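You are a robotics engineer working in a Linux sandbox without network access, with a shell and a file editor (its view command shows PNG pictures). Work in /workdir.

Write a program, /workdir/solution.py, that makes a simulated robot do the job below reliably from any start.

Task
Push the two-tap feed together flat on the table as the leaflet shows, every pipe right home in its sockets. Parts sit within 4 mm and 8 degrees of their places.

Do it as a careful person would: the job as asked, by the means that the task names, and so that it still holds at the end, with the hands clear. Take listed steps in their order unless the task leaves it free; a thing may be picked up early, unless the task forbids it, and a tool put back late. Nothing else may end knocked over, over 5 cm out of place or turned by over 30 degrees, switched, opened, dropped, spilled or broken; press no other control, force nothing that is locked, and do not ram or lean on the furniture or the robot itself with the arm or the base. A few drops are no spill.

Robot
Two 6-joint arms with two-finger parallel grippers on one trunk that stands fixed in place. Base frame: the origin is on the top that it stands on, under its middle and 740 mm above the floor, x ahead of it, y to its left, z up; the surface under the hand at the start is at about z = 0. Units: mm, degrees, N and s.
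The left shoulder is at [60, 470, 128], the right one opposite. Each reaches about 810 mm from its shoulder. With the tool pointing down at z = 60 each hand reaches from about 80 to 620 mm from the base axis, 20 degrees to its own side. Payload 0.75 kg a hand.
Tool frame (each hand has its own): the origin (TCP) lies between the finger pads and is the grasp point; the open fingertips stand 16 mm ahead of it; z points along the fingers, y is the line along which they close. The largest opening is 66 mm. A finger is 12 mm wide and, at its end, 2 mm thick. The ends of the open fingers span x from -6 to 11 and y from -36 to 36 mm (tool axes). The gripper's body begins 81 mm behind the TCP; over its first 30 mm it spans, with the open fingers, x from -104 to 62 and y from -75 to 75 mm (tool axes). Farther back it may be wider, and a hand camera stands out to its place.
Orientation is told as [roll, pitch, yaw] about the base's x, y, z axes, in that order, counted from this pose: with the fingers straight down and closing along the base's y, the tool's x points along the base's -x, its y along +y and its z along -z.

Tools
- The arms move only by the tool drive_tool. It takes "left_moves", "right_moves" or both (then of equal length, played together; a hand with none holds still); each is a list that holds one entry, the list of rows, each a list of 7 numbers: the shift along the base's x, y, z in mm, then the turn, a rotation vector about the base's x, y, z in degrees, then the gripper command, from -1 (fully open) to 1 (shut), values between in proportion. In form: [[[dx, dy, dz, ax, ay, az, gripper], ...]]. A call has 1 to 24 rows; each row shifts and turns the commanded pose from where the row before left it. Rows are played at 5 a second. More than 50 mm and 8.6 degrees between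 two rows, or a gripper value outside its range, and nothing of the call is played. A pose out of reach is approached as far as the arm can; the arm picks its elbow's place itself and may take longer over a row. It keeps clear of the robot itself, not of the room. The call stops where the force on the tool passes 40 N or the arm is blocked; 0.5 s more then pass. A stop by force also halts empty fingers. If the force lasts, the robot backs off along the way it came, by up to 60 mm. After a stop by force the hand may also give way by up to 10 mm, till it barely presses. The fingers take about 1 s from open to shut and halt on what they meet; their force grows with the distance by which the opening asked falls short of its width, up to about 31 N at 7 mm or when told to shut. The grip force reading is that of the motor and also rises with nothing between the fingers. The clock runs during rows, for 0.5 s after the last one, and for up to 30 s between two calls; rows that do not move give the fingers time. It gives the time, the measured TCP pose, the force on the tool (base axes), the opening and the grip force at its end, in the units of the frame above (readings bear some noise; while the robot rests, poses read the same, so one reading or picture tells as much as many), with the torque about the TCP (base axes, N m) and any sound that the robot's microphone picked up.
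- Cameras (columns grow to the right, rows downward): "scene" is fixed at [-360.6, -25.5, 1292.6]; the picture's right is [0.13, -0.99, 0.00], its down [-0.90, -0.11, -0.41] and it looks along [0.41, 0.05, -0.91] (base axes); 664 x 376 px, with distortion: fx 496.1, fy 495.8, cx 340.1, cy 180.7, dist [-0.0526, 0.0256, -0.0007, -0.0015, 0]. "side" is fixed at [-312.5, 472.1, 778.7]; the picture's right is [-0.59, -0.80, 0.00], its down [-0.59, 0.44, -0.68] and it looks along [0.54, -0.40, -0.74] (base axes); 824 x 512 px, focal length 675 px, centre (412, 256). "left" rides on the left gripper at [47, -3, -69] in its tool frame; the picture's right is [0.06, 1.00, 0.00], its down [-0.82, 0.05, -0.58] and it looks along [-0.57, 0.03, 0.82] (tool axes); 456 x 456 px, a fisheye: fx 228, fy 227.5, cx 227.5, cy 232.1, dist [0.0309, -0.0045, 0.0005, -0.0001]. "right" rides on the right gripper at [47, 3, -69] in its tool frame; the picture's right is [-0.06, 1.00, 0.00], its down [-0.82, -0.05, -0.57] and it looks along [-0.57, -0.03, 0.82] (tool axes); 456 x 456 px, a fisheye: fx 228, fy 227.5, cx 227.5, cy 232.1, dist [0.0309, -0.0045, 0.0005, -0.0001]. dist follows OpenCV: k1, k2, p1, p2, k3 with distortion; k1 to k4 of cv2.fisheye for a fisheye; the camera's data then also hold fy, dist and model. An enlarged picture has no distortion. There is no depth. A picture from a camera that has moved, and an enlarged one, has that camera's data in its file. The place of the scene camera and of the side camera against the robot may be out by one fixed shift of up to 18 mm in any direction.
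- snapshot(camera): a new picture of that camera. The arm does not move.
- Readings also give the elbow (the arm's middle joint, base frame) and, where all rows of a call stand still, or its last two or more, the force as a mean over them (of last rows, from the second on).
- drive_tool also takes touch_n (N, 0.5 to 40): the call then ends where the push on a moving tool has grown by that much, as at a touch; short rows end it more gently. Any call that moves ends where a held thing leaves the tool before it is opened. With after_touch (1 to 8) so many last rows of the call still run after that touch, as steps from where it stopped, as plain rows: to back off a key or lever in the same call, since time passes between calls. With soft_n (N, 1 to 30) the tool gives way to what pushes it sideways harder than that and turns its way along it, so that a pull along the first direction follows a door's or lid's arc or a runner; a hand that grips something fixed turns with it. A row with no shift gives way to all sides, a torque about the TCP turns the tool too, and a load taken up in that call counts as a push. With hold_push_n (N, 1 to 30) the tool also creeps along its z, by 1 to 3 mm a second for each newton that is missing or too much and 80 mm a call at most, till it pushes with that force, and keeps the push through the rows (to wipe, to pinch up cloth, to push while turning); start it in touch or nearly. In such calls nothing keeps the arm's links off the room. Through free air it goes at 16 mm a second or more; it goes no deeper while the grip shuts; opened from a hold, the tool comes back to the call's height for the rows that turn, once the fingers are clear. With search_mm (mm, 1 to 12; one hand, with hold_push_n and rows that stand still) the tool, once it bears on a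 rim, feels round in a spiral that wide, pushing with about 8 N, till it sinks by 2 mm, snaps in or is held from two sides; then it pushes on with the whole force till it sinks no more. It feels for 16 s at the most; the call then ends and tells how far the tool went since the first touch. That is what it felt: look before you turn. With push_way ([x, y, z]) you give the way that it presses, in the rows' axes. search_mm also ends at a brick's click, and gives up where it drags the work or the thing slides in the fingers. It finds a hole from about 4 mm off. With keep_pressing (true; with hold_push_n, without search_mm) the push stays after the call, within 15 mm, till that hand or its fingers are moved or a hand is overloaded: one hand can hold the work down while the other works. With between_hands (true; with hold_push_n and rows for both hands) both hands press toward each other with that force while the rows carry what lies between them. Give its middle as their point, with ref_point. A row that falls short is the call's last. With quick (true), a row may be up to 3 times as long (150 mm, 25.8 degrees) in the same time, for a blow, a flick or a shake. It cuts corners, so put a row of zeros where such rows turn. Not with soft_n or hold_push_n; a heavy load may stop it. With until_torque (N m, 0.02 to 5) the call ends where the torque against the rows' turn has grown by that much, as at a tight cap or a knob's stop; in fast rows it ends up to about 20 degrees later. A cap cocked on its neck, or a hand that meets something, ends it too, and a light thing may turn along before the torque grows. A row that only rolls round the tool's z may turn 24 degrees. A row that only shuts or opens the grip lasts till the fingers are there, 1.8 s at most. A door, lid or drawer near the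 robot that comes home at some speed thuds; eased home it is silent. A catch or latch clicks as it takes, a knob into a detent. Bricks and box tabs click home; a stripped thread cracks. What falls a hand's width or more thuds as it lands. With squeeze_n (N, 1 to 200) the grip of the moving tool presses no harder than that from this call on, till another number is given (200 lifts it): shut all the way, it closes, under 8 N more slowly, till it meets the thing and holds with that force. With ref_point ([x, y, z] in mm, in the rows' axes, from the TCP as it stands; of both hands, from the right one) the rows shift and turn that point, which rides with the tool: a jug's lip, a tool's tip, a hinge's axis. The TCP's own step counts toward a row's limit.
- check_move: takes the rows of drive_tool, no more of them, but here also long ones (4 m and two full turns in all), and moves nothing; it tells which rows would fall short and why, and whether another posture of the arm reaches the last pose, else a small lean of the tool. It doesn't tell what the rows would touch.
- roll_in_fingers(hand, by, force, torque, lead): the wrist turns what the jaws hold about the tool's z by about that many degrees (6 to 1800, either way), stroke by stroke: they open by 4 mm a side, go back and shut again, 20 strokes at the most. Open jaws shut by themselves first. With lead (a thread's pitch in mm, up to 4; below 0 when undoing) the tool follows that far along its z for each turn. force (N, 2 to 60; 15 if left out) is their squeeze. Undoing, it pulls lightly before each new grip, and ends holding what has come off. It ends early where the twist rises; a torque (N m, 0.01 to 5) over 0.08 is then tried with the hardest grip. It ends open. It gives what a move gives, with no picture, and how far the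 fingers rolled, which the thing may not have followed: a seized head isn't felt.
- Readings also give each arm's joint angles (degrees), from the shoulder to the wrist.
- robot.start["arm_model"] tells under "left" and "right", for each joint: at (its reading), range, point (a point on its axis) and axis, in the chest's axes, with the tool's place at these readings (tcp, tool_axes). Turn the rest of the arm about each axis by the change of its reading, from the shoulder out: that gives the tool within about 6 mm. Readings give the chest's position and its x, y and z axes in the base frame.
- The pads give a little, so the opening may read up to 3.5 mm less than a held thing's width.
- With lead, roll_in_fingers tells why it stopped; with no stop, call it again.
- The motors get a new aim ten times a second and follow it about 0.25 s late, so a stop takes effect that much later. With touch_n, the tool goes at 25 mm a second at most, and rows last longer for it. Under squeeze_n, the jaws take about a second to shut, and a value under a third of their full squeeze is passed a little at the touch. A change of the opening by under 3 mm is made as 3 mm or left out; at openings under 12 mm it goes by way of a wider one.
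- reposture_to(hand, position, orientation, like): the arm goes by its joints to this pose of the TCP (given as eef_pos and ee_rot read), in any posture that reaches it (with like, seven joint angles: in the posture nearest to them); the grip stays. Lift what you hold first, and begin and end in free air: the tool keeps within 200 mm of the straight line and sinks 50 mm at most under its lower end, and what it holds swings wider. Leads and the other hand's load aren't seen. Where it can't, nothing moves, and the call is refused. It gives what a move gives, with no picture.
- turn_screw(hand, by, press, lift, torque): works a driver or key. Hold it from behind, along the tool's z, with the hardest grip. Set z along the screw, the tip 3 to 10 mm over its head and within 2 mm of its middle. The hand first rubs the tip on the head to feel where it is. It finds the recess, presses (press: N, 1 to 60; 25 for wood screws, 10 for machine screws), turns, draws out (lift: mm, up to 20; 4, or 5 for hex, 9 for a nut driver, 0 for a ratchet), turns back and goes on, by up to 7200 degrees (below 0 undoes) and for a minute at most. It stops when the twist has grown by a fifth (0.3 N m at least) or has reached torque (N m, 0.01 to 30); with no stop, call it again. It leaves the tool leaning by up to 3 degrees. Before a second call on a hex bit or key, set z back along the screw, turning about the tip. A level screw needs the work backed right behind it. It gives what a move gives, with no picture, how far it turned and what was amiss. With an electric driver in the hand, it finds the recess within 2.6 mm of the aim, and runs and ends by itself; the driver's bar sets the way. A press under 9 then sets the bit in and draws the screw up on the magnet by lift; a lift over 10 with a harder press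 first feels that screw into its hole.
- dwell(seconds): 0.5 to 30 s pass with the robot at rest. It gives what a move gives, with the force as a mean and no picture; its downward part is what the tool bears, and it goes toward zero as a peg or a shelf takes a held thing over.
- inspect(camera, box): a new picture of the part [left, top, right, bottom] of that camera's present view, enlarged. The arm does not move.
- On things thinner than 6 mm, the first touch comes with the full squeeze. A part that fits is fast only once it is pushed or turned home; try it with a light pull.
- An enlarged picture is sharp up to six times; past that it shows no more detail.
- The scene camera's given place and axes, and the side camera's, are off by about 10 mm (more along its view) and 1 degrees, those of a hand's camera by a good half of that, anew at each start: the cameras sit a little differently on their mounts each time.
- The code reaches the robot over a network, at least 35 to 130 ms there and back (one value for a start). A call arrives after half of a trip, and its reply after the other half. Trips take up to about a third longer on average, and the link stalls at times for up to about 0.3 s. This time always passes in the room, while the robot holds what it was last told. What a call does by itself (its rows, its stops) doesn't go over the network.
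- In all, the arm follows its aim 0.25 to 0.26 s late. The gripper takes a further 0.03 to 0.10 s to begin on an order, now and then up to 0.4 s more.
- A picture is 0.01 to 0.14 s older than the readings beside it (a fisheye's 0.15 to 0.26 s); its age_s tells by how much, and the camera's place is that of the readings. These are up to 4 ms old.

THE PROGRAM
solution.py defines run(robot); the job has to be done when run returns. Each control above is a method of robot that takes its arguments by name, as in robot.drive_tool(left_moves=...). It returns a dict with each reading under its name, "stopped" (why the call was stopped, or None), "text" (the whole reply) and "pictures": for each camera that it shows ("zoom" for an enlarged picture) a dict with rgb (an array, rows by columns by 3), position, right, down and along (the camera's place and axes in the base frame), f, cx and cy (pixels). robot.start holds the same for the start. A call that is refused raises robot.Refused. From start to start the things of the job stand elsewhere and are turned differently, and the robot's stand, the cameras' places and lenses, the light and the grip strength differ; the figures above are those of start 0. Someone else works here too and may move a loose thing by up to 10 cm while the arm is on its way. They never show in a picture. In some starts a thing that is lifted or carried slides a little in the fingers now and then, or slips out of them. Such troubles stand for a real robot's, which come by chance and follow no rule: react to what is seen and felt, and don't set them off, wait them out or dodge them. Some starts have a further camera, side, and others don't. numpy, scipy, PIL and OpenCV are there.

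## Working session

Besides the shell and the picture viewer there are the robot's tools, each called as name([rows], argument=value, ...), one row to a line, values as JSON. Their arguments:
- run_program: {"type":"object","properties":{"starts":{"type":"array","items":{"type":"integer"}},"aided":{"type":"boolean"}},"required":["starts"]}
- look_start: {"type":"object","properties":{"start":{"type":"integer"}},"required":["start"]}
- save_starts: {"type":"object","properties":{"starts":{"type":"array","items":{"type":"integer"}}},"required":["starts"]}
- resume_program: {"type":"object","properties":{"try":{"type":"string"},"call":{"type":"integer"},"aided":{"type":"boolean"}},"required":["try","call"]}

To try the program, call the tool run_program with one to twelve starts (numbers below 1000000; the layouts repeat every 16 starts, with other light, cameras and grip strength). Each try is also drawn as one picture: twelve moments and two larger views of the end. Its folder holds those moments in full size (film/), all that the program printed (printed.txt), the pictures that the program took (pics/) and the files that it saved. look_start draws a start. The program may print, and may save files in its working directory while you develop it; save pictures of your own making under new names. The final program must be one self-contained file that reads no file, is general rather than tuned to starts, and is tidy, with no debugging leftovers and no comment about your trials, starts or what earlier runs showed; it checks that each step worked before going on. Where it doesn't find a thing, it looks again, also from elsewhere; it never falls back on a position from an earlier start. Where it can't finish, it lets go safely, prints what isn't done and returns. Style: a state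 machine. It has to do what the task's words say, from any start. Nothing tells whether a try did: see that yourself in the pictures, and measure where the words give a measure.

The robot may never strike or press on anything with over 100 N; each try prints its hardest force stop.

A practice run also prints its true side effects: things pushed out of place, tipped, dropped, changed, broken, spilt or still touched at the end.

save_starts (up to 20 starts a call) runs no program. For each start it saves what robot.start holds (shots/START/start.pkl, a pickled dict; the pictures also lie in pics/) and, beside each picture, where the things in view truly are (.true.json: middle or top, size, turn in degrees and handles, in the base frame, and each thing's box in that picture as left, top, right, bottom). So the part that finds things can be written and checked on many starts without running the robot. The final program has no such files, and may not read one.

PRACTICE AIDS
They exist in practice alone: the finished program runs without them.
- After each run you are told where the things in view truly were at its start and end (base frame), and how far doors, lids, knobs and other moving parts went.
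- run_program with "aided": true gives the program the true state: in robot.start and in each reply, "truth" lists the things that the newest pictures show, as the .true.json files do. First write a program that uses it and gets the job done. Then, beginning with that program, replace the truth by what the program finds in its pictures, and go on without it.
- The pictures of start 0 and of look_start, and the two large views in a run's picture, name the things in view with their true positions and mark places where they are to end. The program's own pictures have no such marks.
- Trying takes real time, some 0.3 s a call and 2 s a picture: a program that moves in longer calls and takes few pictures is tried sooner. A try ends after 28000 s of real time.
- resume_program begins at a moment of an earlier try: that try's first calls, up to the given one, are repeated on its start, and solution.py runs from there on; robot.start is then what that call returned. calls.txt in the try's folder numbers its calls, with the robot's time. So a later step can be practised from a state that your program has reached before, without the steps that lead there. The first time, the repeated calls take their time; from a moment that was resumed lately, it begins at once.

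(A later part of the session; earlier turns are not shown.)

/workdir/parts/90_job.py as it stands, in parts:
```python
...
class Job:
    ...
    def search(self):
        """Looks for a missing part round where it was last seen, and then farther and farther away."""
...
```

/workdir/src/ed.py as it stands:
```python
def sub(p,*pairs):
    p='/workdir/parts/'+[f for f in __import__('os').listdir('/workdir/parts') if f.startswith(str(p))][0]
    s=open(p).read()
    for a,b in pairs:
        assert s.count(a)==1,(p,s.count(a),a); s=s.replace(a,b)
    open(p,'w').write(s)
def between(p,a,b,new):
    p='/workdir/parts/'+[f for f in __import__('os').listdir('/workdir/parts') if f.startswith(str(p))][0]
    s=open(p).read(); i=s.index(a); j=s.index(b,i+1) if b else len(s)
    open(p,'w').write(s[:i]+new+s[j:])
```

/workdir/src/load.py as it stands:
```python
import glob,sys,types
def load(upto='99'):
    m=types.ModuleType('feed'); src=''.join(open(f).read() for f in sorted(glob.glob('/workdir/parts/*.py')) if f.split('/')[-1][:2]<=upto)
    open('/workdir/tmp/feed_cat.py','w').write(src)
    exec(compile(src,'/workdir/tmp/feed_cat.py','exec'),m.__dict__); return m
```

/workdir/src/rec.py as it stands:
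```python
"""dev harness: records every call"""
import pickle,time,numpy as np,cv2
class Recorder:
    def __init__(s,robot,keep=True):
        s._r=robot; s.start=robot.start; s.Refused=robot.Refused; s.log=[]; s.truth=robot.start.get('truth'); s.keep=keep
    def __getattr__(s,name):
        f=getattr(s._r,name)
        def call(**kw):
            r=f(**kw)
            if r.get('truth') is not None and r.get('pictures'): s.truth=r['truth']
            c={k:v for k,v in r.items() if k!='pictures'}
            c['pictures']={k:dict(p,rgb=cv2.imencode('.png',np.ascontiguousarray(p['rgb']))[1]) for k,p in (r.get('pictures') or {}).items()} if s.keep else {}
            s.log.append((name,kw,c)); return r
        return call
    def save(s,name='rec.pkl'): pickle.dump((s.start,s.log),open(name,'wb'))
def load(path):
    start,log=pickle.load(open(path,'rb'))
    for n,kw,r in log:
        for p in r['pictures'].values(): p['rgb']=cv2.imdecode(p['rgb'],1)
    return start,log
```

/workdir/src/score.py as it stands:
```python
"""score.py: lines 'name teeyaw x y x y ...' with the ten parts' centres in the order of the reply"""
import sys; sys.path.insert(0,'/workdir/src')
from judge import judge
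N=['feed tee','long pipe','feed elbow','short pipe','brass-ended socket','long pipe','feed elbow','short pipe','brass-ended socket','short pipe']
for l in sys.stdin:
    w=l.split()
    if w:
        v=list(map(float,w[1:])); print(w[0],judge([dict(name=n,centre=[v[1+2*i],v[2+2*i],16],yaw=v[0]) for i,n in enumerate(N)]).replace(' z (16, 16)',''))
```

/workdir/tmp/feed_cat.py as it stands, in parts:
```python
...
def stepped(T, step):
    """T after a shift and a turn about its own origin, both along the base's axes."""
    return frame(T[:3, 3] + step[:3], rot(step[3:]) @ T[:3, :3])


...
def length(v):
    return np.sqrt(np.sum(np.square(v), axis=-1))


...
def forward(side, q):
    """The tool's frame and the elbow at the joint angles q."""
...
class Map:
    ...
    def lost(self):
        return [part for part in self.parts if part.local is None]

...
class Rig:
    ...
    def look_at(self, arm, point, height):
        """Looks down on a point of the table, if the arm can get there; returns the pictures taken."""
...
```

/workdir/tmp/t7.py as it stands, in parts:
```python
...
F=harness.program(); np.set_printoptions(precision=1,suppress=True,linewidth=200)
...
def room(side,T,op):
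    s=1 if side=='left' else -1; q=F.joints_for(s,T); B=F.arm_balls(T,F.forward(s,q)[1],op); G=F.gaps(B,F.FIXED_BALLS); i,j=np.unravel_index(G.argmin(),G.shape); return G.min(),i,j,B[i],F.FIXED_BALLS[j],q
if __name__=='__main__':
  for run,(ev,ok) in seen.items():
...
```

```bash
cd /workdir && export OMP_NUM_THREADS=1 && cat > tmp/t8.py <<'E'
import sys,pickle,gzip; sys.path[:0]=['src','tmp']
from t7 import *
for run,ks in (('046_start5208',(492,832,838,844,849,855,862,869,875,876,877,878)),('038_start5205',(197,)),('031_start1013',(193,)),('046_start7049',(553,554,555,556)),('038_start5201',(161,162))):
  start,log=pickle.load(open(f'runs/{run}/rec.pkl','rb')); pts=pickle.load(gzip.open(f'runs/{run}/points.pkl'))
  for K in ks:
    k0,n,b=[p for p in pts if p[0]<K][-1]; j=pickle.loads(b); a=j.grip.arm; T=F.forward(a.side,a.command)[0]; out=[]
    for k in range(k0,K):
        n,kw,r=log[k]
        if n=='drive_tool' and a.name+'_moves' in kw:
            out=[]
            for row in kw[a.name+'_moves'][0]:
                T=F.stepped(T,np.array(row[:6])); out.append(room(a.name,T,r[a.name+'_grip_width'])[0]); 
    g=room(a.name,T,r[a.name+'_grip_width']); key=[x for x in r if 'out of reach' in x]
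    print(run,K,np.array(out),T[:3,3],a.sag,g[1],g[5],r[key[0]][:6]+r[key[0]][-34:-16] if key else '')
E
sed -i 's/^if __name__/if __name__/' tmp/t7.py; python tmp/t8.py
```

```text
046_start5208 492 [11.8  6.5  6.5  6.5  6.5  7.5] [  1.4 326.5  12.7] [ 0.8 -0.5 -0.5 -1.9  2.   1.5] 11 [131.6  -3.9 146.9 -17.2  60.3 -24.4] row 2 ; short by 5.0 mm 
046_start5208 832 [17.1 12.1  6.4  6.4  6.4  6.4  8.1] [  1.4 330.9  52.2] [ 0.3  1.5  0.3 -0.   0.1  0.4] 10 [112.  -28.7 152.7   0.7  57.8 -55.1] row 3  short by 12.0 mm 
046_start5208 838 [12.4  5.4  5.4  5.4  5.4  7.2] [  2.2 326.8  21.6] [ 0.3  0.4 -0.2 -0.1 -0.1  0.2] 11 [126.  -11.7 149.4 -12.8  57.4 -31.9] row 1 ; short by 6.0 mm 
046_start5208 844 [14.8  8.7  8.7  8.7  8.7 10.3] [ 10.2 329.1  52. ] [ 0.2  0.6  0.4 -0.3 -0.1  0.5] 9 [122.6 -20.2 148.4 -10.8  64.6 -38.5] row 2 ; short by 6.0 mm 
046_start5208 849 [15.3 10.1 10.1 10.1 10.1 11.7] [ 13.8 331.   56.3] [ 0.9  0.5  0.1 -0.1  0.1  1. ] 2 [122.3 -21.3 148.4 -11.1  66.1 140.7] row 2  short by 12.0 mm 
046_start5208 855 [15.2  8.7  8.7  8.7  8.7 10.3] [  9.6 327.6  25.1] [-1.   0.6  0.4 -0.  -0.7 -0.4] 5 [122.6 -14.2 150.4 -11.7  57.5 143.6] row 1 ; short by 7.0 mm 
046_start5208 862 [ 7.1 -0.2 -0.2 -0.2 -0.2  1.3] [ 14.8 332.1  26. ] [ 0.3  0.5  0.4 -0.1 -0.3  0.6] 10 [100.4 -16.  151.1   6.7  57.5 -71.1] row 1 ; short by 8.0 mm 
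046_start5208 869 [10.6  3.9  3.9  3.9  3.9  5.4] [ 21.2 328.3  24.7] [ 0.3  0.1  0.8  0.2 -0.5 -0.1] 5 [ 98.1 -15.7 151.    6.4  56.8 107.2] row 1  short by 15.0 mm 
046_start5208 875 [25.7 18.5 18.5 18.5 18.5 20.1] [  8.2 320.3  55.2] [ 0.1 -0.4  0.4  0.1  0.2  0. ] 6 [113.7 -12.5 142.   -3.9  70.2 -52.8] 
046_start5208 876 [13.5  7.1  7.1  7.1  7.1  8.7] [ 15.2 328.6  23.6] [ 0.1 -0.4  0.4  0.1  0.2  0. ] 9 [112.9  -8.7 146.5  -4.4  62.1 -52.5] 
046_start5208 877 [7.9 7.9 7.9 7.9 8.3] [ 13.8 329.8  24.1] [ 0.1 -0.4  0.4  0.1  0.2  0. ] 9 [113.4  -8.9 146.5  -4.4  62.2 -52. ] 
046_start5208 878 [5.7 5.7 5.7 5.7 7.3] [ 15.6 330.2  23.3] [ 0.1 -0.4  0.4  0.1  0.2  0. ] 9 [113.1  -8.7 146.7  -4.6  62.2 -52.2] 
038_start5205 197 [1.2 1.2 1.2 1.2 4.1] [  29.6 -290.    14.4] [-0.4  0.3  0.3  0.3  0.1 -0.7] 12 [ 73.3  -9.2 151.9  31.4  50.9  47.2] row 1 ; short by 5.0 mm 
031_start1013 193 [11.8  3.1  3.1  3.1  3.1  5.7] [  31.4 -290.    14.8] [-0.6 -0.4  0.6  0.5  0.2 -0.7] 12 [ 74.2  -9.5 151.5  29.6  50.8  49.9] row 2 ; short by 4.0 mm 
046_start7049 553 [15.  10.3  5.5  5.5  5.5  5.5  8.2] [  71.  -320.3   52.4] [ 0.4  1.6 -1.2 -1.9  1.7  1.8] 7 [ 84.1 -18.2 146.3   1.3  66.   89. ] 
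046_start7049 554 [14.6 14.6 14.6 14.6 12.9] [  71.8 -315.5   52.5] [ 0.4  1.6 -1.2 -1.9  1.7  1.8] 7 [ 84.  -17.8 145.8   1.3  65.4  88.7] 
046_start7049 555 [ 3.7 -4.5 -4.5 -4.5 -4.5 -2. ] [  71.4 -324.5   21.8] [ 0.4  1.6 -1.2 -1.9  1.7  1.8] 11 [ 84.  -13.9 150.3   1.3  57.1  88.4] 
046_start7049 556 [-5.2 -5.2 -5.2 -5.2 -2.7] [  71.5 -324.4   18.9] [ 0.4  1.6 -1.2 -1.9  1.7  1.8] 11 [ 83.8 -13.2 150.5   1.4  56.4  88.6] 
038_start5201 161 [18.1 10.8 10.8 10.8 10.8 13.3] [  54.4 -310.3   47.1] [ 0.7  0.3 -0.7 -2.6  1.6  3.1] 9 [ 68.8 -10.6 145.2  19.8  68.4  39.4] 
038_start5201 162 [ 6.3 -1.2 -1.2 -1.2 -1.2  1. ] [  42.8 -313.6   18. ] [ 0.7  0.3 -0.7 -2.6  1.6  3.1] 11 [ 71.3  -6.4 148.9  22.6  59.9  37.9] 
```

```bash
cd /workdir && cat src/resume_stub.py && cat > tmp/e27.py <<'E'
import sys; sys.path.insert(0,'src')
from ed import sub,between
between(90,'    def search(self):','            for picture in self.rig.look_at(self.arms[int(point','''    def search(self):
        """Looks for a missing part round where it was last seen, and then all over the table."""
        part, random, searched = self.map.lost[0], self.planner.random, [(150, 0)]
        low, high = np.transpose([self.planner.table, (-400, 400)])
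        for attempt in range(22):
            if part.last_place is not None and attempt < 9:
                point = np.clip(random.normal(part.last_place[:2], 20 * attempt), low, high)
            else:
                point = max(random.uniform(low, high, (12, 2)), key=lambda point: length(searched - point).min())
            searched.append(point)
''')
sub(90,('= 600, 30, 14, 4','= 900, 50, 14, 4'))
E
python tmp/e27.py && grep -n "def search" -A22 parts/90_job.py; head -60 runs/046_start5208/calls.txt | tail -12
```

```text
import sys,glob; sys.path.insert(0,'/workdir/src')
import harness
CASES=[('024_start10',807),('024_start10',251),('024_start9',453),('024_start11',249),('024_start11',605),('024_start11',694),('024_start4',378)]
def run(robot):
    def t(run,k): return float(open(f'/workdir/runs/{run}/calls.txt').read().split('\n')[k-1].split()[1])
    now=robot.dwell(seconds=0.5)['t']
    run,k=min(CASES,key=lambda c:abs(t(*c)+0.6-now))
    print(run,k)
    harness.run(robot,verbose=2,resume=('/workdir/runs/'+run,k),stop=lambda j,n:n in('decide','recover'))
138:    def search(self):
139-        """Looks for a missing part round where it was last seen, and then all over the table."""
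140-        part, random, searched = self.map.lost[0], self.planner.random, [(150, 0)]
141-        low, high = np.transpose([self.planner.table, (-400, 400)])
142-        for attempt in range(22):
143-            if part.last_place is not None and attempt < 9:
144-                point = np.clip(random.normal(part.last_place[:2], 20 * attempt), low, high)
145-            else:
146-                point = max(random.uniform(low, high, (12, 2)), key=lambda point: length(searched - point).min())
147-            searched.append(point)
148-            for picture in self.rig.look_at(self.arms[int(point[1] < 0)], point, 130):
149-                for step in self.waiting:
150-                    if part.local is None and step.shape is part.shape and step.parent and step.parent.part:
151-                        poses = [step.in_feed(step.backed_off(out)) for out in np.arange(0, step.depth - 4, 3)]
152-                        self.map.seek_in(picture, Joint(part, step.port, step.parent.part, step.parent_port), poses)
153-                self.map.seek_lost(picture)
154-            if part.local is not None:
155-                return self.decide
156-        raise Setback(f"a {part.shape.name} was not found")
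157-
158-    # ------------------------------------------------------------ moving loose parts
159-
160-    def clear(self):
49 105.8 s drive_tool
50 105.8 s snapshot
51 109.8 s drive_tool
52 109.8 s snapshot
53 115.4 s drive_tool
54 117.5 s drive_tool
55 117.6 s snapshot
56 123.1 s drive_tool
57 129.5 s drive_tool
58 134.9 s drive_tool
59 140.2 s drive_tool
60 141.4 s drive_tool
```

```bash
cd /workdir && cat > solution.py <<'E'
import sys; sys.path.insert(0,'/workdir/src')
import harness
def run(robot): harness.run(robot,verbose=2,resume=('/workdir/runs/046_start5208',52),stop=lambda j,n:n in('carry',))
E
```

```text
(no output)
```

resume_program(try="runs/046_start5208", call=52, aided=true)

```text
start 5208: the program ran to its end; ended at 125 s after 7 calls; force stops 0; side effects: none; picture: runs/047_start5208/film.png
truly, at the start (base frame, mm): feed tee middle [131.0, -14.0, 16.0], turned 142.0 degrees; long pipe middle [11.0, -218.0, 13.0], turned 83.0 degrees; feed elbow middle [148.0, -207.0, 16.0], turned -45.0 degrees; short pipe middle [-85.0, 117.0, 13.0], turned 109.0 degrees; brass-ended socket middle [10.0, 115.0, 16.0], turned 51.0 degrees; long pipe middle [46.0, -304.0, 13.0], turned 95.0 degrees; feed elbow middle [253.0, -286.0, 16.0], turned 169.0 degrees; short pipe middle [12.0, 325.0, 13.0], turned 103.0 degrees; brass-ended socket middle [147.0, 145.0, 16.0], turned 84.0 degrees; short pipe middle [227.0, 104.0, 13.0], turned 62.0 degrees
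truly, at the end (base frame, mm): feed tee middle [131.0, -14.0, 16.0], turned 142.0 degrees; long pipe middle [11.0, -218.0, 13.0], turned 83.0 degrees; feed elbow middle [148.0, -207.0, 16.0], turned -45.0 degrees; short pipe middle [-85.0, 117.0, 13.0], turned 109.0 degrees; brass-ended socket middle [10.0, 115.0, 16.0], turned 51.0 degrees; long pipe middle [46.0, -304.0, 13.0], turned 95.0 degrees; feed elbow middle [253.0, -286.0, 16.0], turned 169.0 degrees; short pipe middle [12.0, 325.0, 13.0], turned 103.0 degrees; brass-ended socket middle [147.0, 145.0, 16.0], turned 84.0 degrees; short pipe middle [227.0, 104.0, 13.0], turned 62.0 degrees
Not done: the tee is not fitted; the left long pipe is not fitted; the right long pipe is not fitted; the left elbow is not fitted; the right elbow is not fitted; the left short pipe is not fitted; the right short pipe is not fitted; the left socket is not fit
END 8s calls 57 setbacks 0 nudges 0 known 10 
TRUE tee-frame max 420.1 best-fit max 412.9 z (16.0, 13.0) | lp(-43.6,296.4) lp(-99.0,250.1) el(-11.7,172.6) el(-384.1,170.2) sp(133.0,-83.6) sp(166.5,-125.4) sp(250.9,-9.1) so(221.3,-31.1) so(38.8,76.8)
```

```bash
cd /workdir && cat parts/*.py > solution.py && cp solution.py tmp/final_048.py && python -c "import solution" && awk 'length>120' solution.py | wc -l && python -m pyflakes solution.py 2>/dev/null
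```

```text
0
```

run_program(starts=[7085,7041,7072,7031,7015,7091,7069,7061,7083])

```text
start 7085: the program ran to its end; ended at 1224 s after 720 calls; force stops 0; side effects: none; picture: runs/048_start7085/film.png
truly, at the start (base frame, mm): feed tee middle [324.0, -167.0, 16.0], turned -44.0 degrees; long pipe middle [304.0, 116.0, 13.0], turned -106.0 degrees; feed elbow middle [283.0, -14.0, 16.0], turned -132.0 degrees; short pipe middle [187.0, -236.0, 13.0], turned -73.0 degrees; brass-ended socket middle [90.0, -140.0, 16.0], turned -116.0 degrees; long pipe middle [194.0, 228.0, 13.0], turned -117.0 degrees; feed elbow middle [57.0, 268.0, 16.0], turned -62.0 degrees; short pipe middle [226.0, -306.0, 13.0], turned -75.0 degrees; brass-ended socket middle [96.0, -244.0, 16.0], turned -116.0 degrees; short pipe middle [16.0, -179.0, 13.0], turned -175.0 degrees; two-tap feed leaflet middle [520.0, -135.0, 133.0], turned -93.0 degrees
truly, at the end (base frame, mm): feed tee middle [208.0, 0.0, 16.0], turned -93.0 degrees; long pipe middle [189.0, -67.0, 16.0], turned 177.0 degrees; feed elbow middle [171.0, -119.0, 16.0], turned 86.0 degrees; short pipe middle [248.0, -2.0, 16.0], turned 87.0 degrees; brass-ended socket middle [96.0, -128.0, 16.0], turned 86.0 degrees; long pipe middle [197.0, 70.0, 16.0], turned -4.0 degrees; feed elbow middle [185.0, 123.0, 16.0], turned 177.0 degrees; short pipe middle [132.0, -131.0, 16.0], turned 85.0 degrees; brass-ended socket middle [113.0, 143.0, 16.0], turned 86.0 degrees; short pipe middle [149.0, 141.0, 16.0], turned -171.0 degrees; folding rule middle [538.0, 420.0, 17.0], turned -78.0 degrees; two-tap feed leaflet middle [520.0, -135.0, 133.0], turned -93.0 degrees; duct tape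 middle [538.0, -550.0, 24.0], turned -90.0 degrees
The feed is together.

start 7041: the program ran to its end; ended at 1491 s after 869 calls; force stops 0; side effects: none; picture: runs/048_start7041/film.png
truly, at the start (base frame, mm): feed tee middle [159.0, 35.0, 16.0], turned 117.0 degrees; long pipe middle [121.0, -206.0, 13.0], turned 109.0 degrees; feed elbow middle [131.0, -328.0, 16.0], turned -133.0 degrees; short pipe middle [21.0, 207.0, 13.0], turned 58.0 degrees; brass-ended socket middle [115.0, 140.0, 16.0], turned 110.0 degrees; long pipe middle [4.0, -323.0, 13.0], turned 112.0 degrees; feed elbow middle [60.0, -102.0, 16.0], turned 175.0 degrees; short pipe middle [113.0, 318.0, 13.0], turned 71.0 degrees; brass-ended socket middle [239.0, 246.0, 16.0], turned 101.0 degrees; short pipe middle [240.0, 112.0, 13.0], turned 24.0 degrees
truly, at the end (base frame, mm): feed tee middle [183.0, 3.0, 16.0], turned -90.0 degrees; long pipe middle [168.0, 71.0, 16.0], turned 180.0 degrees; feed elbow middle [154.0, -119.0, 16.0], turned 91.0 degrees; short pipe middle [116.0, -135.0, 16.0], turned -89.0 degrees; brass-ended socket middle [80.0, -136.0, 16.0], turned 91.0 degrees; long pipe middle [169.0, -66.0, 16.0], turned -179.0 degrees; feed elbow middle [152.0, 123.0, 16.0], turned -180.0 degrees; short pipe middle [223.0, 3.0, 16.0], turned 90.0 degrees; brass-ended socket middle [79.0, 138.0, 16.0], turned 90.0 degrees; short pipe middle [115.0, 138.0, 16.0], turned -91.0 degrees
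Setback: a move was cut short: right hand out of reach, approached as far as the arm can
Setback: a move was cut short: right hand out of reach, approached as far as the arm can
Setback: a move was cut short: right hand out of reach, approached as far as the arm can
Setback: a move was cut short: right hand out of reach, approached as far as the arm can
Setback: a move was cut short: right hand out of reach, approached as far as the arm can
Setback: a move was cut short: right hand out of reach, approached as far as the arm can
Setback: a move was cut short: right hand out of reach, approached as far as the arm can
Setback: a move was cut short: right hand out of reach, approached as far as the arm can
The feed is together.

start 7072: the program ran to its end; ended at 1063 s after 659 calls; force stops 0; side effects: none; picture: runs/048_start7072/film.png
truly, at the start (base frame, mm): feed tee middle [64.0, 223.0, 16.0], turned -48.0 degrees; long pipe middle [350.0, 149.0, 13.0], turned -107.0 degrees; feed elbow middle [363.0, 329.0, 16.0], turned -63.0 degrees; short pipe middle [262.0, -229.0, 13.0], turned -74.0 degrees; brass-ended socket middle [248.0, -142.0, 16.0], turned -98.0 degrees; long pipe middle [233.0, 259.0, 13.0], turned -115.0 degrees; feed elbow middle [299.0, 60.0, 16.0], turned 11.0 degrees; short pipe middle [363.0, -237.0, 13.0], turned -126.0 degrees; brass-ended socket middle [107.0, -290.0, 16.0], turned -109.0 degrees; short pipe middle [164.0, -86.0, 13.0], turned -172.0 degrees; two-tap feed leaflet middle [535.0, 71.0, 133.0], turned -91.0 degrees; folding rule middle [538.0, 420.0, 17.0], turned -78.0 degrees
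truly, at the end (base frame, mm): feed tee middle [196.0, -12.0, 16.0], turned -93.0 degrees; long pipe middle [177.0, -79.0, 16.0], turned 177.0 degrees; feed elbow middle [173.0, 111.0, 16.0], turned 176.0 degrees; short pipe middle [236.0, -14.0, 16.0], turned 87.0 degrees; brass-ended socket middle [101.0, 130.0, 16.0], turned 87.0 degrees; long pipe middle [185.0, 57.0, 16.0], turned -4.0 degrees; feed elbow middle [159.0, -131.0, 16.0], turned 87.0 degrees; short pipe middle [120.0, -144.0, 16.0], turned 86.0 degrees; brass-ended socket middle [85.0, -142.0, 16.0], turned 87.0 degrees; short pipe middle [136.0, 129.0, 16.0], turned -3.0 degrees; folding rule middle [538.0, 420.0, 17.0], turned -78.0 degrees; duct tape middle [538.0, -550.0, 24.0], turned -90.0 degrees; two-tap feed leaflet middle [535.0, 71.0, 133.0], turned -91.0 degrees
The feed is together.

start 7031: the program ran to its end; ended at 1177 s after 661 calls; force stops 0; side effects: none; picture: runs/048_start7031/film.png
truly, at the start (base frame, mm): feed tee middle [177.0, -2.0, 16.0], turned -70.0 degrees; long pipe middle [227.0, 259.0, 13.0], turned -76.0 degrees; feed elbow middle [32.0, 118.0, 16.0], turned -36.0 degrees; short pipe middle [166.0, -219.0, 13.0], turned -65.0 degrees; brass-ended socket middle [231.0, -116.0, 16.0], turned -90.0 degrees; long pipe middle [295.0, 365.0, 13.0], turned -119.0 degrees; feed elbow middle [114.0, 322.0, 16.0], turned 56.0 degrees; short pipe middle [323.0, -108.0, 13.0], turned -122.0 degrees; brass-ended socket middle [109.0, -121.0, 16.0], turned -65.0 degrees; short pipe middle [91.0, -34.0, 13.0], turned -156.0 degrees; two-tap feed leaflet middle [522.0, -82.0, 133.0], turned -84.0 degrees; folding rule middle [538.0,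 520.0, 17.0], turned -78.0 degrees
truly, at the end (base frame, mm): feed tee middle [172.0, -10.0, 16.0], turned -95.0 degrees; long pipe middle [151.0, -77.0, 16.0], turned -5.0 degrees; feed elbow middle [131.0, -128.0, 16.0], turned 85.0 degrees; short pipe middle [93.0, -139.0, 16.0], turned -95.0 degrees; brass-ended socket middle [80.0, 133.0, 16.0], turned 85.0 degrees; long pipe middle [163.0, 59.0, 16.0], turned -5.0 degrees; feed elbow middle [152.0, 113.0, 16.0], turned 176.0 degrees; short pipe middle [115.0, 131.0, 16.0], turned -94.0 degrees; brass-ended socket middle [57.0, -136.0, 16.0], turned 85.0 degrees; short pipe middle [211.0, -13.0, 16.0], turned 175.0 degrees; duct tape middle [538.0, -450.0, 24.0], turned -90.0 degrees; folding rule middle [538.0, 520.0, 17.0], turned -78.0 degrees; two-tap feed leaflet middle [522.0, -82.0, 133.0], turned -84.0 degrees
Setback: a move was cut short: right hand out of reach, approached as far as the arm can
Setback: the joint of the left elbow is not clearly seen
The feed is together.

start 7015: the program ran to its end; ended at 1283 s after 765 calls; force stops 0; side effects: none; picture: runs/048_start7015/film.png
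truly, at the start (base frame, mm): feed tee middle [177.0, -2.0, 16.0], turned -70.0 degrees; long pipe middle [227.0, 259.0, 13.0], turned -76.0 degrees; feed elbow middle [32.0, 118.0, 16.0], turned -36.0 degrees; short pipe middle [166.0, -219.0, 13.0], turned -65.0 degrees; brass-ended socket middle [231.0, -116.0, 16.0], turned -90.0 degrees; long pipe middle [295.0, 365.0, 13.0], turned -119.0 degrees; feed elbow middle [114.0, 322.0, 16.0], turned 56.0 degrees; short pipe middle [323.0, -108.0, 13.0], turned -122.0 degrees; brass-ended socket middle [109.0, -121.0, 16.0], turned -65.0 degrees; short pipe middle [91.0, -34.0, 13.0], turned -157.0 degrees; two-tap feed leaflet middle [522.0, -82.0, 133.0], turned -84.0 degrees
truly, at the end (base frame, mm): feed tee middle [201.0, -15.0, 16.0], turned -88.0 degrees; long pipe middle [188.0, -84.0, 16.0], turned -178.0 degrees; feed elbow middle [174.0, -137.0, 16.0], turned 92.0 degrees; short pipe middle [137.0, -154.0, 16.0], turned -89.0 degrees; brass-ended socket middle [93.0, 118.0, 16.0], turned 92.0 degrees; long pipe middle [184.0, 53.0, 16.0], turned 1.0 degrees; feed elbow middle [167.0, 105.0, 16.0], turned -178.0 degrees; short pipe middle [129.0, 119.0, 16.0], turned -88.0 degrees; brass-ended socket middle [102.0, -155.0, 16.0], turned 92.0 degrees; short pipe middle [241.0, -14.0, 16.0], turned -178.0 degrees; duct tape middle [538.0, -450.0, 24.0], turned -90.0 degrees; folding rule middle [538.0, 520.0, 17.0], turned -78.0 degrees; two-tap feed leaflet middle [522.0, -82.0, 133.0], turned -84.0 degrees
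The feed is together.

start 7091: the program ran to its end; ended at 1153 s after 674 calls; force stops 0; side effects: none; picture: runs/048_start7091/film.png
truly, at the start (base frame, mm): feed tee middle [250.0, -61.0, 16.0], turned 123.0 degrees; long pipe middle [231.0, 161.0, 13.0], turned -88.0 degrees; feed elbow middle [99.0, 310.0, 16.0], turned -152.0 degrees; short pipe middle [139.0, -323.0, 13.0], turned -65.0 degrees; brass-ended socket middle [106.0, -183.0, 16.0], turned -74.0 degrees; long pipe middle [245.0, 103.0, 13.0], turned -74.0 degrees; feed elbow middle [50.0, 170.0, 16.0], turned 53.0 degrees; short pipe middle [299.0, -287.0, 13.0], turned -121.0 degrees; brass-ended socket middle [204.0, -212.0, 16.0], turned -130.0 degrees; short pipe middle [8.0, -145.0, 13.0], turned 174.0 degrees; two-tap feed leaflet middle [521.0, 66.0, 133.0], turned -91.0 degrees; folding rule middle [538.0, 420.0, 17.0], turned -78.0 degrees
truly, at the end (base frame, mm): feed tee middle [165.0, 0.0, 16.0], turned -94.0 degrees; long pipe middle [155.0, 69.0, 16.0], turned 175.0 degrees; feed elbow middle [127.0, -119.0, 16.0], turned 87.0 degrees; short pipe middle [89.0, -132.0, 16.0], turned 86.0 degrees; brass-ended socket middle [54.0, -130.0, 16.0], turned 86.0 degrees; long pipe middle [145.0, -68.0, 16.0], turned -3.0 degrees; feed elbow middle [144.0, 123.0, 16.0], turned 176.0 degrees; short pipe middle [204.0, -3.0, 16.0], turned -94.0 degrees; brass-ended socket middle [71.0, 143.0, 16.0], turned 86.0 degrees; short pipe middle [107.0, 140.0, 16.0], turned -174.0 degrees; folding rule middle [538.0, 420.0, 17.0], turned -78.0 degrees; two-tap feed leaflet middle [521.0, 66.0, 133.0], turned -91.0 degrees; duct tape middle [538.0, -550.0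, 24.0], turned -90.0 degrees
The feed is together.

start 7069: the program ran to its end; ended at 1343 s after 811 calls; force stops 0; side effects: none; picture: runs/048_start7069/film.png
truly, at the start (base frame, mm): feed tee middle [324.0, -167.0, 16.0], turned -44.0 degrees; long pipe middle [304.0, 116.0, 13.0], turned -106.0 degrees; feed elbow middle [283.0, -14.0, 16.0], turned -132.0 degrees; short pipe middle [187.0, -236.0, 13.0], turned -73.0 degrees; brass-ended socket middle [90.0, -140.0, 16.0], turned -116.0 degrees; long pipe middle [194.0, 228.0, 13.0], turned -117.0 degrees; feed elbow middle [57.0, 268.0, 16.0], turned -62.0 degrees; short pipe middle [226.0, -306.0, 13.0], turned -75.0 degrees; brass-ended socket middle [96.0, -244.0, 16.0], turned -116.0 degrees; short pipe middle [16.0, -179.0, 13.0], turned -175.0 degrees; two-tap feed leaflet middle [520.0, -135.0, 133.0], turned -93.0 degrees
truly, at the end (base frame, mm): feed tee middle [173.0, 6.0, 16.0], turned -90.0 degrees; long pipe middle [158.0, -62.0, 16.0], turned -179.0 degrees; feed elbow middle [143.0, -116.0, 16.0], turned 90.0 degrees; short pipe middle [214.0, 6.0, 15.0], turned 90.0 degrees; brass-ended socket middle [70.0, -130.0, 16.0], turned 90.0 degrees; long pipe middle [158.0, 74.0, 16.0], turned -1.0 degrees; feed elbow middle [144.0, 128.0, 16.0], turned 180.0 degrees; short pipe middle [105.0, -131.0, 16.0], turned 89.0 degrees; brass-ended socket middle [70.0, 142.0, 16.0], turned 90.0 degrees; short pipe middle [106.0, 143.0, 16.0], turned -27.0 degrees; two-tap feed leaflet middle [520.0, -135.0, 133.0], turned -93.0 degrees; folding rule middle [538.0, 420.0, 17.0], turned -78.0 degrees; duct tape middle [538.0, -550.0, 24.0], turned -90.0 degrees
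The feed is together.

start 7061: the program ran to its end; ended at 1236 s after 714 calls; force stops 0; side effects: none; picture: runs/048_start7061/film.png
truly, at the start (base frame, mm): feed tee middle [280.0, -263.0, 16.0], turned -104.0 degrees; long pipe middle [115.0, -279.0, 13.0], turned 83.0 degrees; feed elbow middle [231.0, -140.0, 16.0], turned -119.0 degrees; short pipe middle [167.0, 46.0, 13.0], turned 122.0 degrees; brass-ended socket middle [160.0, 117.0, 16.0], turned 86.0 degrees; long pipe middle [-8.0, -291.0, 13.0], turned 91.0 degrees; feed elbow middle [80.0, -195.0, 16.0], turned 146.0 degrees; short pipe middle [-39.0, 224.0, 13.0], turned 100.0 degrees; brass-ended socket middle [180.0, 225.0, 16.0], turned 121.0 degrees; short pipe middle [306.0, 141.0, 13.0], turned 23.0 degrees
truly, at the end (base frame, mm): feed tee middle [208.0, -4.0, 16.0], turned -90.0 degrees; long pipe middle [193.0, 65.0, 16.0], turned 179.0 degrees; feed elbow middle [177.0, -126.0, 16.0], turned 90.0 degrees; short pipe middle [247.0, -4.0, 16.0], turned -90.0 degrees; brass-ended socket middle [104.0, -140.0, 16.0], turned 89.0 degrees; long pipe middle [192.0, -73.0, 16.0], turned -180.0 degrees; feed elbow middle [178.0, 118.0, 16.0], turned 180.0 degrees; short pipe middle [140.0, 133.0, 16.0], turned -89.0 degrees; brass-ended socket middle [105.0, 132.0, 16.0], turned 91.0 degrees; short pipe middle [139.0, -141.0, 16.0], turned -10.0 degrees
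Setback: a move was cut short: right hand out of reach, approached as far as the arm can
The feed is together.

start 7083: the program ran to its end; ended at 1437 s after 868 calls; force stops 0; side effects: none; picture: runs/048_start7083/film.png
truly, at the start (base frame, mm): feed tee middle [258.0, -97.0, 16.0], turned -165.0 degrees; long pipe middle [304.0, 65.0, 13.0], turned -70.0 degrees; feed elbow middle [118.0, 185.0, 16.0], turned 72.0 degrees; short pipe middle [335.0, -179.0, 13.0], turned -73.0 degrees; brass-ended socket middle [217.0, -184.0, 16.0], turned -106.0 degrees; long pipe middle [227.0, 133.0, 13.0], turned -87.0 degrees; feed elbow middle [151.0, 54.0, 16.0], turned -168.0 degrees; short pipe middle [241.0, -361.0, 13.0], turned -77.0 degrees; brass-ended socket middle [85.0, -228.0, 16.0], turned -98.0 degrees; short pipe middle [4.0, -121.0, 13.0], turned 178.0 degrees; two-tap feed leaflet middle [514.0, -25.0, 133.0], turned -84.0 degrees; duct tape middle [538.0, -550.0, 24.0], turned -90.0 degrees
truly, at the end (base frame, mm): feed tee middle [175.0, -11.0, 16.0], turned -90.0 degrees; long pipe middle [159.0, -79.0, 16.0], turned 0.0 degrees; feed elbow middle [144.0, 110.0, 16.0], turned 179.0 degrees; short pipe middle [214.0, -11.0, 16.0], turned 90.0 degrees; brass-ended socket middle [72.0, 127.0, 16.0], turned 88.0 degrees; long pipe middle [159.0, 57.0, 16.0], turned 180.0 degrees; feed elbow middle [143.0, -132.0, 16.0], turned 89.0 degrees; short pipe middle [105.0, -146.0, 16.0], turned 88.0 degrees; brass-ended socket middle [70.0, -145.0, 16.0], turned 89.0 degrees; short pipe middle [107.0, 126.0, 16.0], turned -179.0 degrees; folding rule middle [538.0, 420.0, 17.0], turned -78.0 degrees; duct tape middle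 [538.0, -550.0, 24.0], turned -90.0 degrees; two-tap feed leaflet middle [514.0, -25.0, 133.0], turned -84.0 degrees
The feed is together.
```

```bash
cd /workdir && export OMP_NUM_THREADS=1 && python src/score.py <<'E'
7085 -93 208 0 189 -67 171 -119 248 -2 96 -128 197 70 185 123 132 -131 113 143 149 141
7041 -90 183 3 168 71 154 -119 116 -135 80 -136 169 -66 152 123 223 3 79 138 115 138
7072 -93 196 -12 177 -79 173 111 236 -14 101 130 185 57 159 -131 120 -144 85 -142 136 129
7031 -95 172 -10 151 -77 131 -128 93 -139 80 133 163 59 152 113 115 131 57 -136 211 -13
7015 -88 201 -15 188 -84 174 -137 137 -154 93 118 184 53 167 105 129 119 102 -155 241 -14
7091 -94 165 0 155 69 127 -119 89 -132 54 -130 145 -68 144 123 204 -3 71 143 107 140
7069 -90 173 6 158 -62 143 -116 214 6 70 -130 158 74 144 128 105 -131 70 142 106 143
7061 -90 208 -4 193 65 177 -126 247 -4 104 -140 192 -73 178 118 140 133 105 132 139 -141
7083 -90 175 -11 159 -79 144 110 214 -11 72 127 159 57 143 -132 105 -146 70 -145 107 126
E
cat src/judge.py; ls runs/048_start7041
```

```text
7085 TRUE tee-frame max 2.8 best-fit max 1.4 | lp(-1.3,0.9) lp(-0.1,0.0) el(-1.1,1.6) el(0.3,0.3) sp(-1.7,2.2) sp(-1.2,-0.5) sp(-0.1,1.1) so(-1.8,1.6) so(-2.3,-1.1)
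7041 TRUE tee-frame max 3.2 best-fit max 1.7 | lp(0.0,0.5) lp(1.0,1.5) el(0.5,0.0) el(1.5,2.0) sp(1.0,0.5) sp(2.0,1.5) sp(0.0,1.1) so(1.0,0.0) so(3.0,1.0)
7072 TRUE tee-frame max 2.1 best-fit max 1.1 | lp(-0.3,0.9) lp(-0.1,0.0) el(-1.1,1.6) el(0.3,0.3) sp(-1.7,1.2) sp(-0.2,-0.5) sp(-0.1,1.1) so(-0.8,1.7) so(-0.4,-0.0)
7031 TRUE tee-frame max 1.6 best-fit max 1.2 | lp(0.0,0.5) lp(0.6,0.4) el(-0.3,0.4) el(0.6,0.4) sp(0.5,-0.6) sp(-0.6,1.0) sp(-0.4,0.2) so(1.6,-0.1) so(-0.5,0.4)
7015 TRUE tee-frame max 1.4 best-fit max 0.8 | lp(-0.6,0.9) lp(0.5,0.1) el(-0.6,1.2) el(0.5,-0.2) sp(-0.4,1.2) sp(0.7,-0.3) sp(0.4,1.1) so(-0.7,0.7) so(0.5,0.2)
7091 TRUE tee-frame max 2.7 best-fit max 1.5 | lp(-0.1,0.7) lp(1.2,0.3) el(-0.7,1.5) el(0.9,1.4) sp(0.4,0.9) sp(1.0,1.9) sp(0.3,0.2) so(-0.1,0.3) so(1.4,2.3)
7069 TRUE tee-frame max 2.5 best-fit max 1.7 | lp(0.0,0.5) lp(0.0,0.5) el(-1.5,2.0) el(1.5,1.0) sp(-1.0,1.5) sp(1.0,0.5) sp(0.0,2.1) so(0.0,1.0) so(0.0,1.0)
7061 TRUE tee-frame max 1.8 best-fit max 1.6 | lp(-1.0,0.5) lp(1.0,-0.5) el(-1.5,1.0) el(1.5,-0.0) sp(-1.0,0.5) sp(1.0,-0.5) sp(0.0,0.1) so(0.0,1.0) so(0.0,-0.0)
7083 TRUE tee-frame max 2.2 best-fit max 1.1 | lp(0.0,-0.5) lp(0.0,-0.5) el(-0.5,0.0) el(0.5,-1.0) sp(-1.0,0.5) sp(-1.0,-1.5) sp(0.0,0.1) so(-2.0,1.0) so(-2.0,-1.0)
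"""measures a finished feed from true centres"""
import numpy as np,itertools
IDEAL={'feed tee':[(0,15.5)],'long pipe':[(-68,0),(68,0)],'feed elbow':[(-120.5,-15.5),(120.5,-15.5)],'short pipe':[(-136,-53),(136,-53),(0,54.4)],'brass-ended socket':[(-136,-88.5),(136,-88.5)]}
def judge(things):
    g={n:[t for t in things if t['name']==n] for n in IDEAL}
    if any(len(g[n])!=len(IDEAL[n]) for n in g): return 'incomplete truth '+str({n:len(v) for n,v in g.items()})
    tee=g['feed tee'][0]; a=np.radians(tee['yaw']); R=np.array([[np.cos(a),-np.sin(a)],[np.sin(a),np.cos(a)]])
    P,Q,N=[],[],[]
    for n in IDEAL:
        loc=[(np.array(t['centre'][:2])-tee['centre'][:2])@R+(0,15.5) for t in g[n]]
        best=min(itertools.permutations(loc),key=lambda p:np.abs(np.array(p)-IDEAL[n]).sum())
        P+=best; Q+=IDEAL[n]; N+=[n.split()[-1][:2] if 'pipe' not in n else n[0]+'p']*len(best)
    P,Q=np.array(P),np.array(Q,float); e=P-Q
    p,q=P-P.mean(0),Q-Q.mean(0); th=np.arctan2((q[:,0]*p[:,1]-q[:,1]*p[:,0]).sum(),(p*q).sum())
    f=p-q@np.array([[np.cos(th),np.sin(th)],[-np.sin(th),np.cos(th)]])
    z=max(t['centre'][2] for v in g.values() for t in v),min(t['centre'][2] for v in g.values() for t in v)
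    return 'TRUE tee-frame max %.1f best-fit max %.1f z %s | '%(np.hypot(*e.T).max(),np.hypot(*f.T).max(),z)+' '.join('%s(%.1f,%.1f)'%(n,*x) for n,x in zip(N[1:],e[1:]))
calls.txt
film
film.png
pics
printed.txt
solution.py
```

View /workdir/runs/048_start7031/film.png

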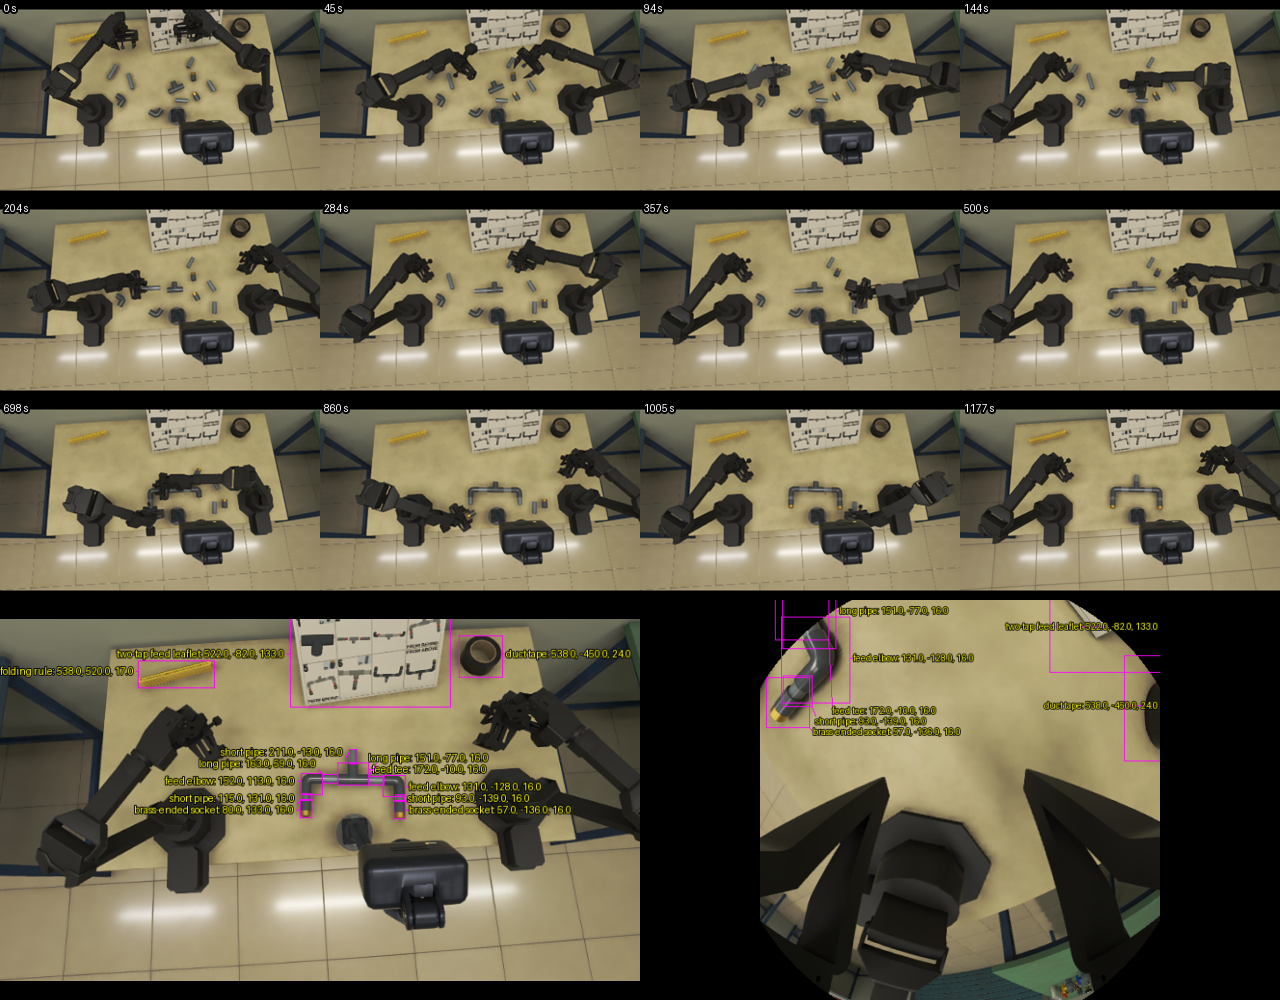

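```bash
cd /workdir; cat tmp/mock.py; ls shots | tr '\n' ' '; ls shots/7000 shots/7000/pics
```

```text
"""runs the job's logic without robot or vision"""
import sys,io,contextlib; sys.path.insert(0,'tmp')
import plan; from plan import *
F=plan.F=load.load('99')
class Rob:
    class Refused(Exception): pass
def run(n,verbose=False,jitter=0,seed=0):
    M,T=setup(n); rng=np.random.default_rng(seed)
    if jitter:
        for p in M.known:
            for _ in range(20):
                old=p.local; p.local=F.stepped(old,np.r_[rng.normal(0,jitter,2),0,0,0,rng.normal(0,jitter)])
                if F.gaps(p.balls,np.vstack([F.FIXED_BALLS]+[o.balls for o in M.known if o is not p])).min()>18 and M.leaflet.gap(p.balls)>30: break
                p.local=old
    r=Rob(); r.start=pickle.load(open(f'shots/{n}/start.pkl','rb')); job=F.Job(r)
    rig=job.rig; job.map=rig.map=M; job.arms=rig.arms=M.arms; job.planner=rig.planner=F.Planner(M)
    log=[]; worst=[0]
    for a in M.arms:
        a.calibrated=True; a.joints=F.resting(a)
        def rows(path,pace,a=a): return [('to',path[-1])]
        a.rows=rows
    def play(rows):
        for a,rr in rows.items():
            if rr[0][0]=='to':
                q=rr[0][1]; old=a.joints; a.joints=q; worst[0]=max(worst[0],q[1])
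                if a.held and job.joint and job.joint.part is a.held and not a.held.fitted and F.length(job.joint.state()[1])<3 and job.joint.state()[0]>job.step.depth: a.joints=a.joints_to(job.aim(job.step.depth))
            a.opening=(1-a.grip)*33
            if a.grip==1:
                p=min(M.known,key=lambda p:F.length(p.balls[:,:3]-a.tool[:3,3]).min()-2*p.shape.radius); a.opening=2*p.shape.radius-1.2
    def look(*arms,**k):
        for p in M.known: p.seen,p.agreement=99,1
        if job.joint and job.joint.parent.shape.is_pipe: job.joint.parent.local[2,3]=18
    rig.play=lambda rows,**k:play(rows); rig.look=look; rig.relax=lambda *a:None
    for name in 'clear relay carry fetch nudge recover lay_down inspect'.split():
        def w(f=getattr(job,name),name=name):
            log.append(name[:3]+(job.grip.arm.name[0].upper() if name in('carry','fetch') else ''))
            if verbose: print(name,job.step.name,job.part.shape.name,job.part.T[:2,3],job.goal[:2,3])
            if name=='inspect':
                for s in job.steps: s.part.local[2,3]=16
            return f()
        setattr(job,name,w)
    t=time.time(); out=io.StringIO()
    with contextlib.redirect_stdout(sys.stdout if verbose else out): job.run(job.decide)
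    print(n,'X0 %.0f'%job.origin[0,3],'carries',sum(l.startswith('car') for l in log),'j2max %.0f'%worst[0],'%.0fs'%(time.time()-t),[x[:60] for x in sorted(set(out.getvalue().split('\n')))[1:]],flush=True)
if __name__=='__main__':
    for n in map(int,sys.argv[3:]): run(n,sys.argv[1]=='v',float(sys.argv[2]))
0 1 10 11 12 13 14 15 2 3 4 5 5208 5212 5213 6 7 7000 7001 7002 7003 7004 7005 7006 7007 7008 7009 7010 7011 7012 7013 7014 7015 7016 7017 7018 7019 7020 7021 7022 7023 7024 7025 7026 7027 7028 7029 7030 7031 7032 7033 7034 7035 7036 7037 7038 7039 7040 7041 7042 7043 7044 7045 7046 7047 7048 7049 7050 7051 7052 7053 7054 7055 7056 7057 7058 7059 7060 7061 7062 7063 7064 7065 7066 7067 7068 7069 7070 7071 7072 7073 7074 7075 7076 7077 7078 7079 7080 7081 7082 7083 7084 7085 7086 7087 7088 7089 7090 7091 7092 7093 7094 7095 7096 8 9 shots/7000:
pics
start.pkl

shots/7000/pics:
000_left.json
000_left.png
000_left.true.json
000_right.json
000_right.png
000_right.true.json
000_scene.json
000_scene.png
000_scene.true.json
000_side.json
000_side.png
000_side.true.json
```

```bash
cd /workdir && export OMP_NUM_THREADS=1 && cat tmp/plan.py | head -40; python - <<'E'
import json,cv2,numpy as np,glob
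tiles=[];P=[]
for n in range(7000,7097):
    best=None
    for cam in('left','right','side','scene'):
        try: t=json.load(open(f'shots/{n}/pics/000_{cam}.true.json'))
        except Exception: continue
        things=t if isinstance(t,list) else t.get('things')
        for x in things:
            if 'leaflet' in x['name'] and cam in('side','scene'):
                l,tp,r,b=x['box']; 
                if best is None or (r-l)*(b-tp)>best[0]: best=((r-l)*(b-tp),cam,x['box'])
    if best: P.append((n%16,best[0],n,best))
for lay in range(16):
    c=[p for p in P if p[0]==lay]
    if not c: continue
    _,_,n,(a,cam,box)=max(c); im=cv2.imread(f'shots/{n}/pics/000_{cam}.png'); l,t,r,b=[max(0,int(v)) for v in box]
    tile=cv2.resize(im[t:b,l:r],(330,260),interpolation=cv2.INTER_CUBIC); cv2.putText(tile,str(lay),(3,20),0,.7,(0,0,255),2); tiles.append(tile)
while len(tiles)%4: tiles.append(np.zeros_like(tiles[0]))
cv2.imwrite('tmp/leaflets.png',np.vstack([np.hstack(tiles[i:i+4]) for i in range(0,len(tiles),4)])); print(len(tiles))
E
```

```text
import sys,time,pickle,json,glob; sys.path.insert(0,'src')
import load; from dv import *
F=load.load('70')
def setup(n):
    st=pickle.load(open(f'shots/{n}/start.pkl','rb')); T=json.load(open(f'shots/{n}/pics/000_scene.true.json'))['things']
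    for f in glob.glob(f'shots/{n}/pics/*.true.json'):
        for t in json.load(open(f))['things']:
            if not any(t['centre']==u['centre'] for u in T): T.append(t)
    arms=[F.Arm(h,i,st) for i,h in enumerate(('left','right'))]; M=F.Map(arms)
    for t in T:
        if 'leaflet' in t['name']:
            M.leaflet=F.Leaflet(F.flat(*t['centre'][:2],0,t['yaw']+90)@F.frame((-96.5,0,0)))
        elif t['name'] in NAMES:
            p=[p for p in M.parts if p.shape.name==NAMES[t['name']] and p.local is None][0]
            M.lay(p,F.flat(*true_origin(t),t['yaw']+(0 if t['name'] in('feed tee','feed elbow') else 90)))
    if M.leaflet is None: M.leaflet=F.Leaflet(F.flat(*{4:(-187,-51),5:(-173,-37)}.get(n,(-200,0)),0,180)@F.frame((-96.5,0,0)))
    return M,T
if __name__=='__main__':
  for n in map(int,sys.argv[1:]):
    M,T=setup(n); P=F.Planner(M); steps=F.leaflet_steps(); t0=time.time()
    o=P.choose_origin(steps); H=[P.hands_for(s,o) for s in steps[1:]]
    print(n,len(M.known),'leaf',M.leaflet.T[:2,3],'X0',o[0,3],'hull %.0f'%P.on_table(o[:2,3]),np.array([h[0] for h in H]),[int(round(np.degrees(np.arccos(-h[1].T[2,2])))) for h in H],'%.1fs'%(time.time()-t0),[(t['name'],t['centre'][:2]) for t in T if t['name'] not in NAMES and 'leaflet' not in t['name']][:0])
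12
```

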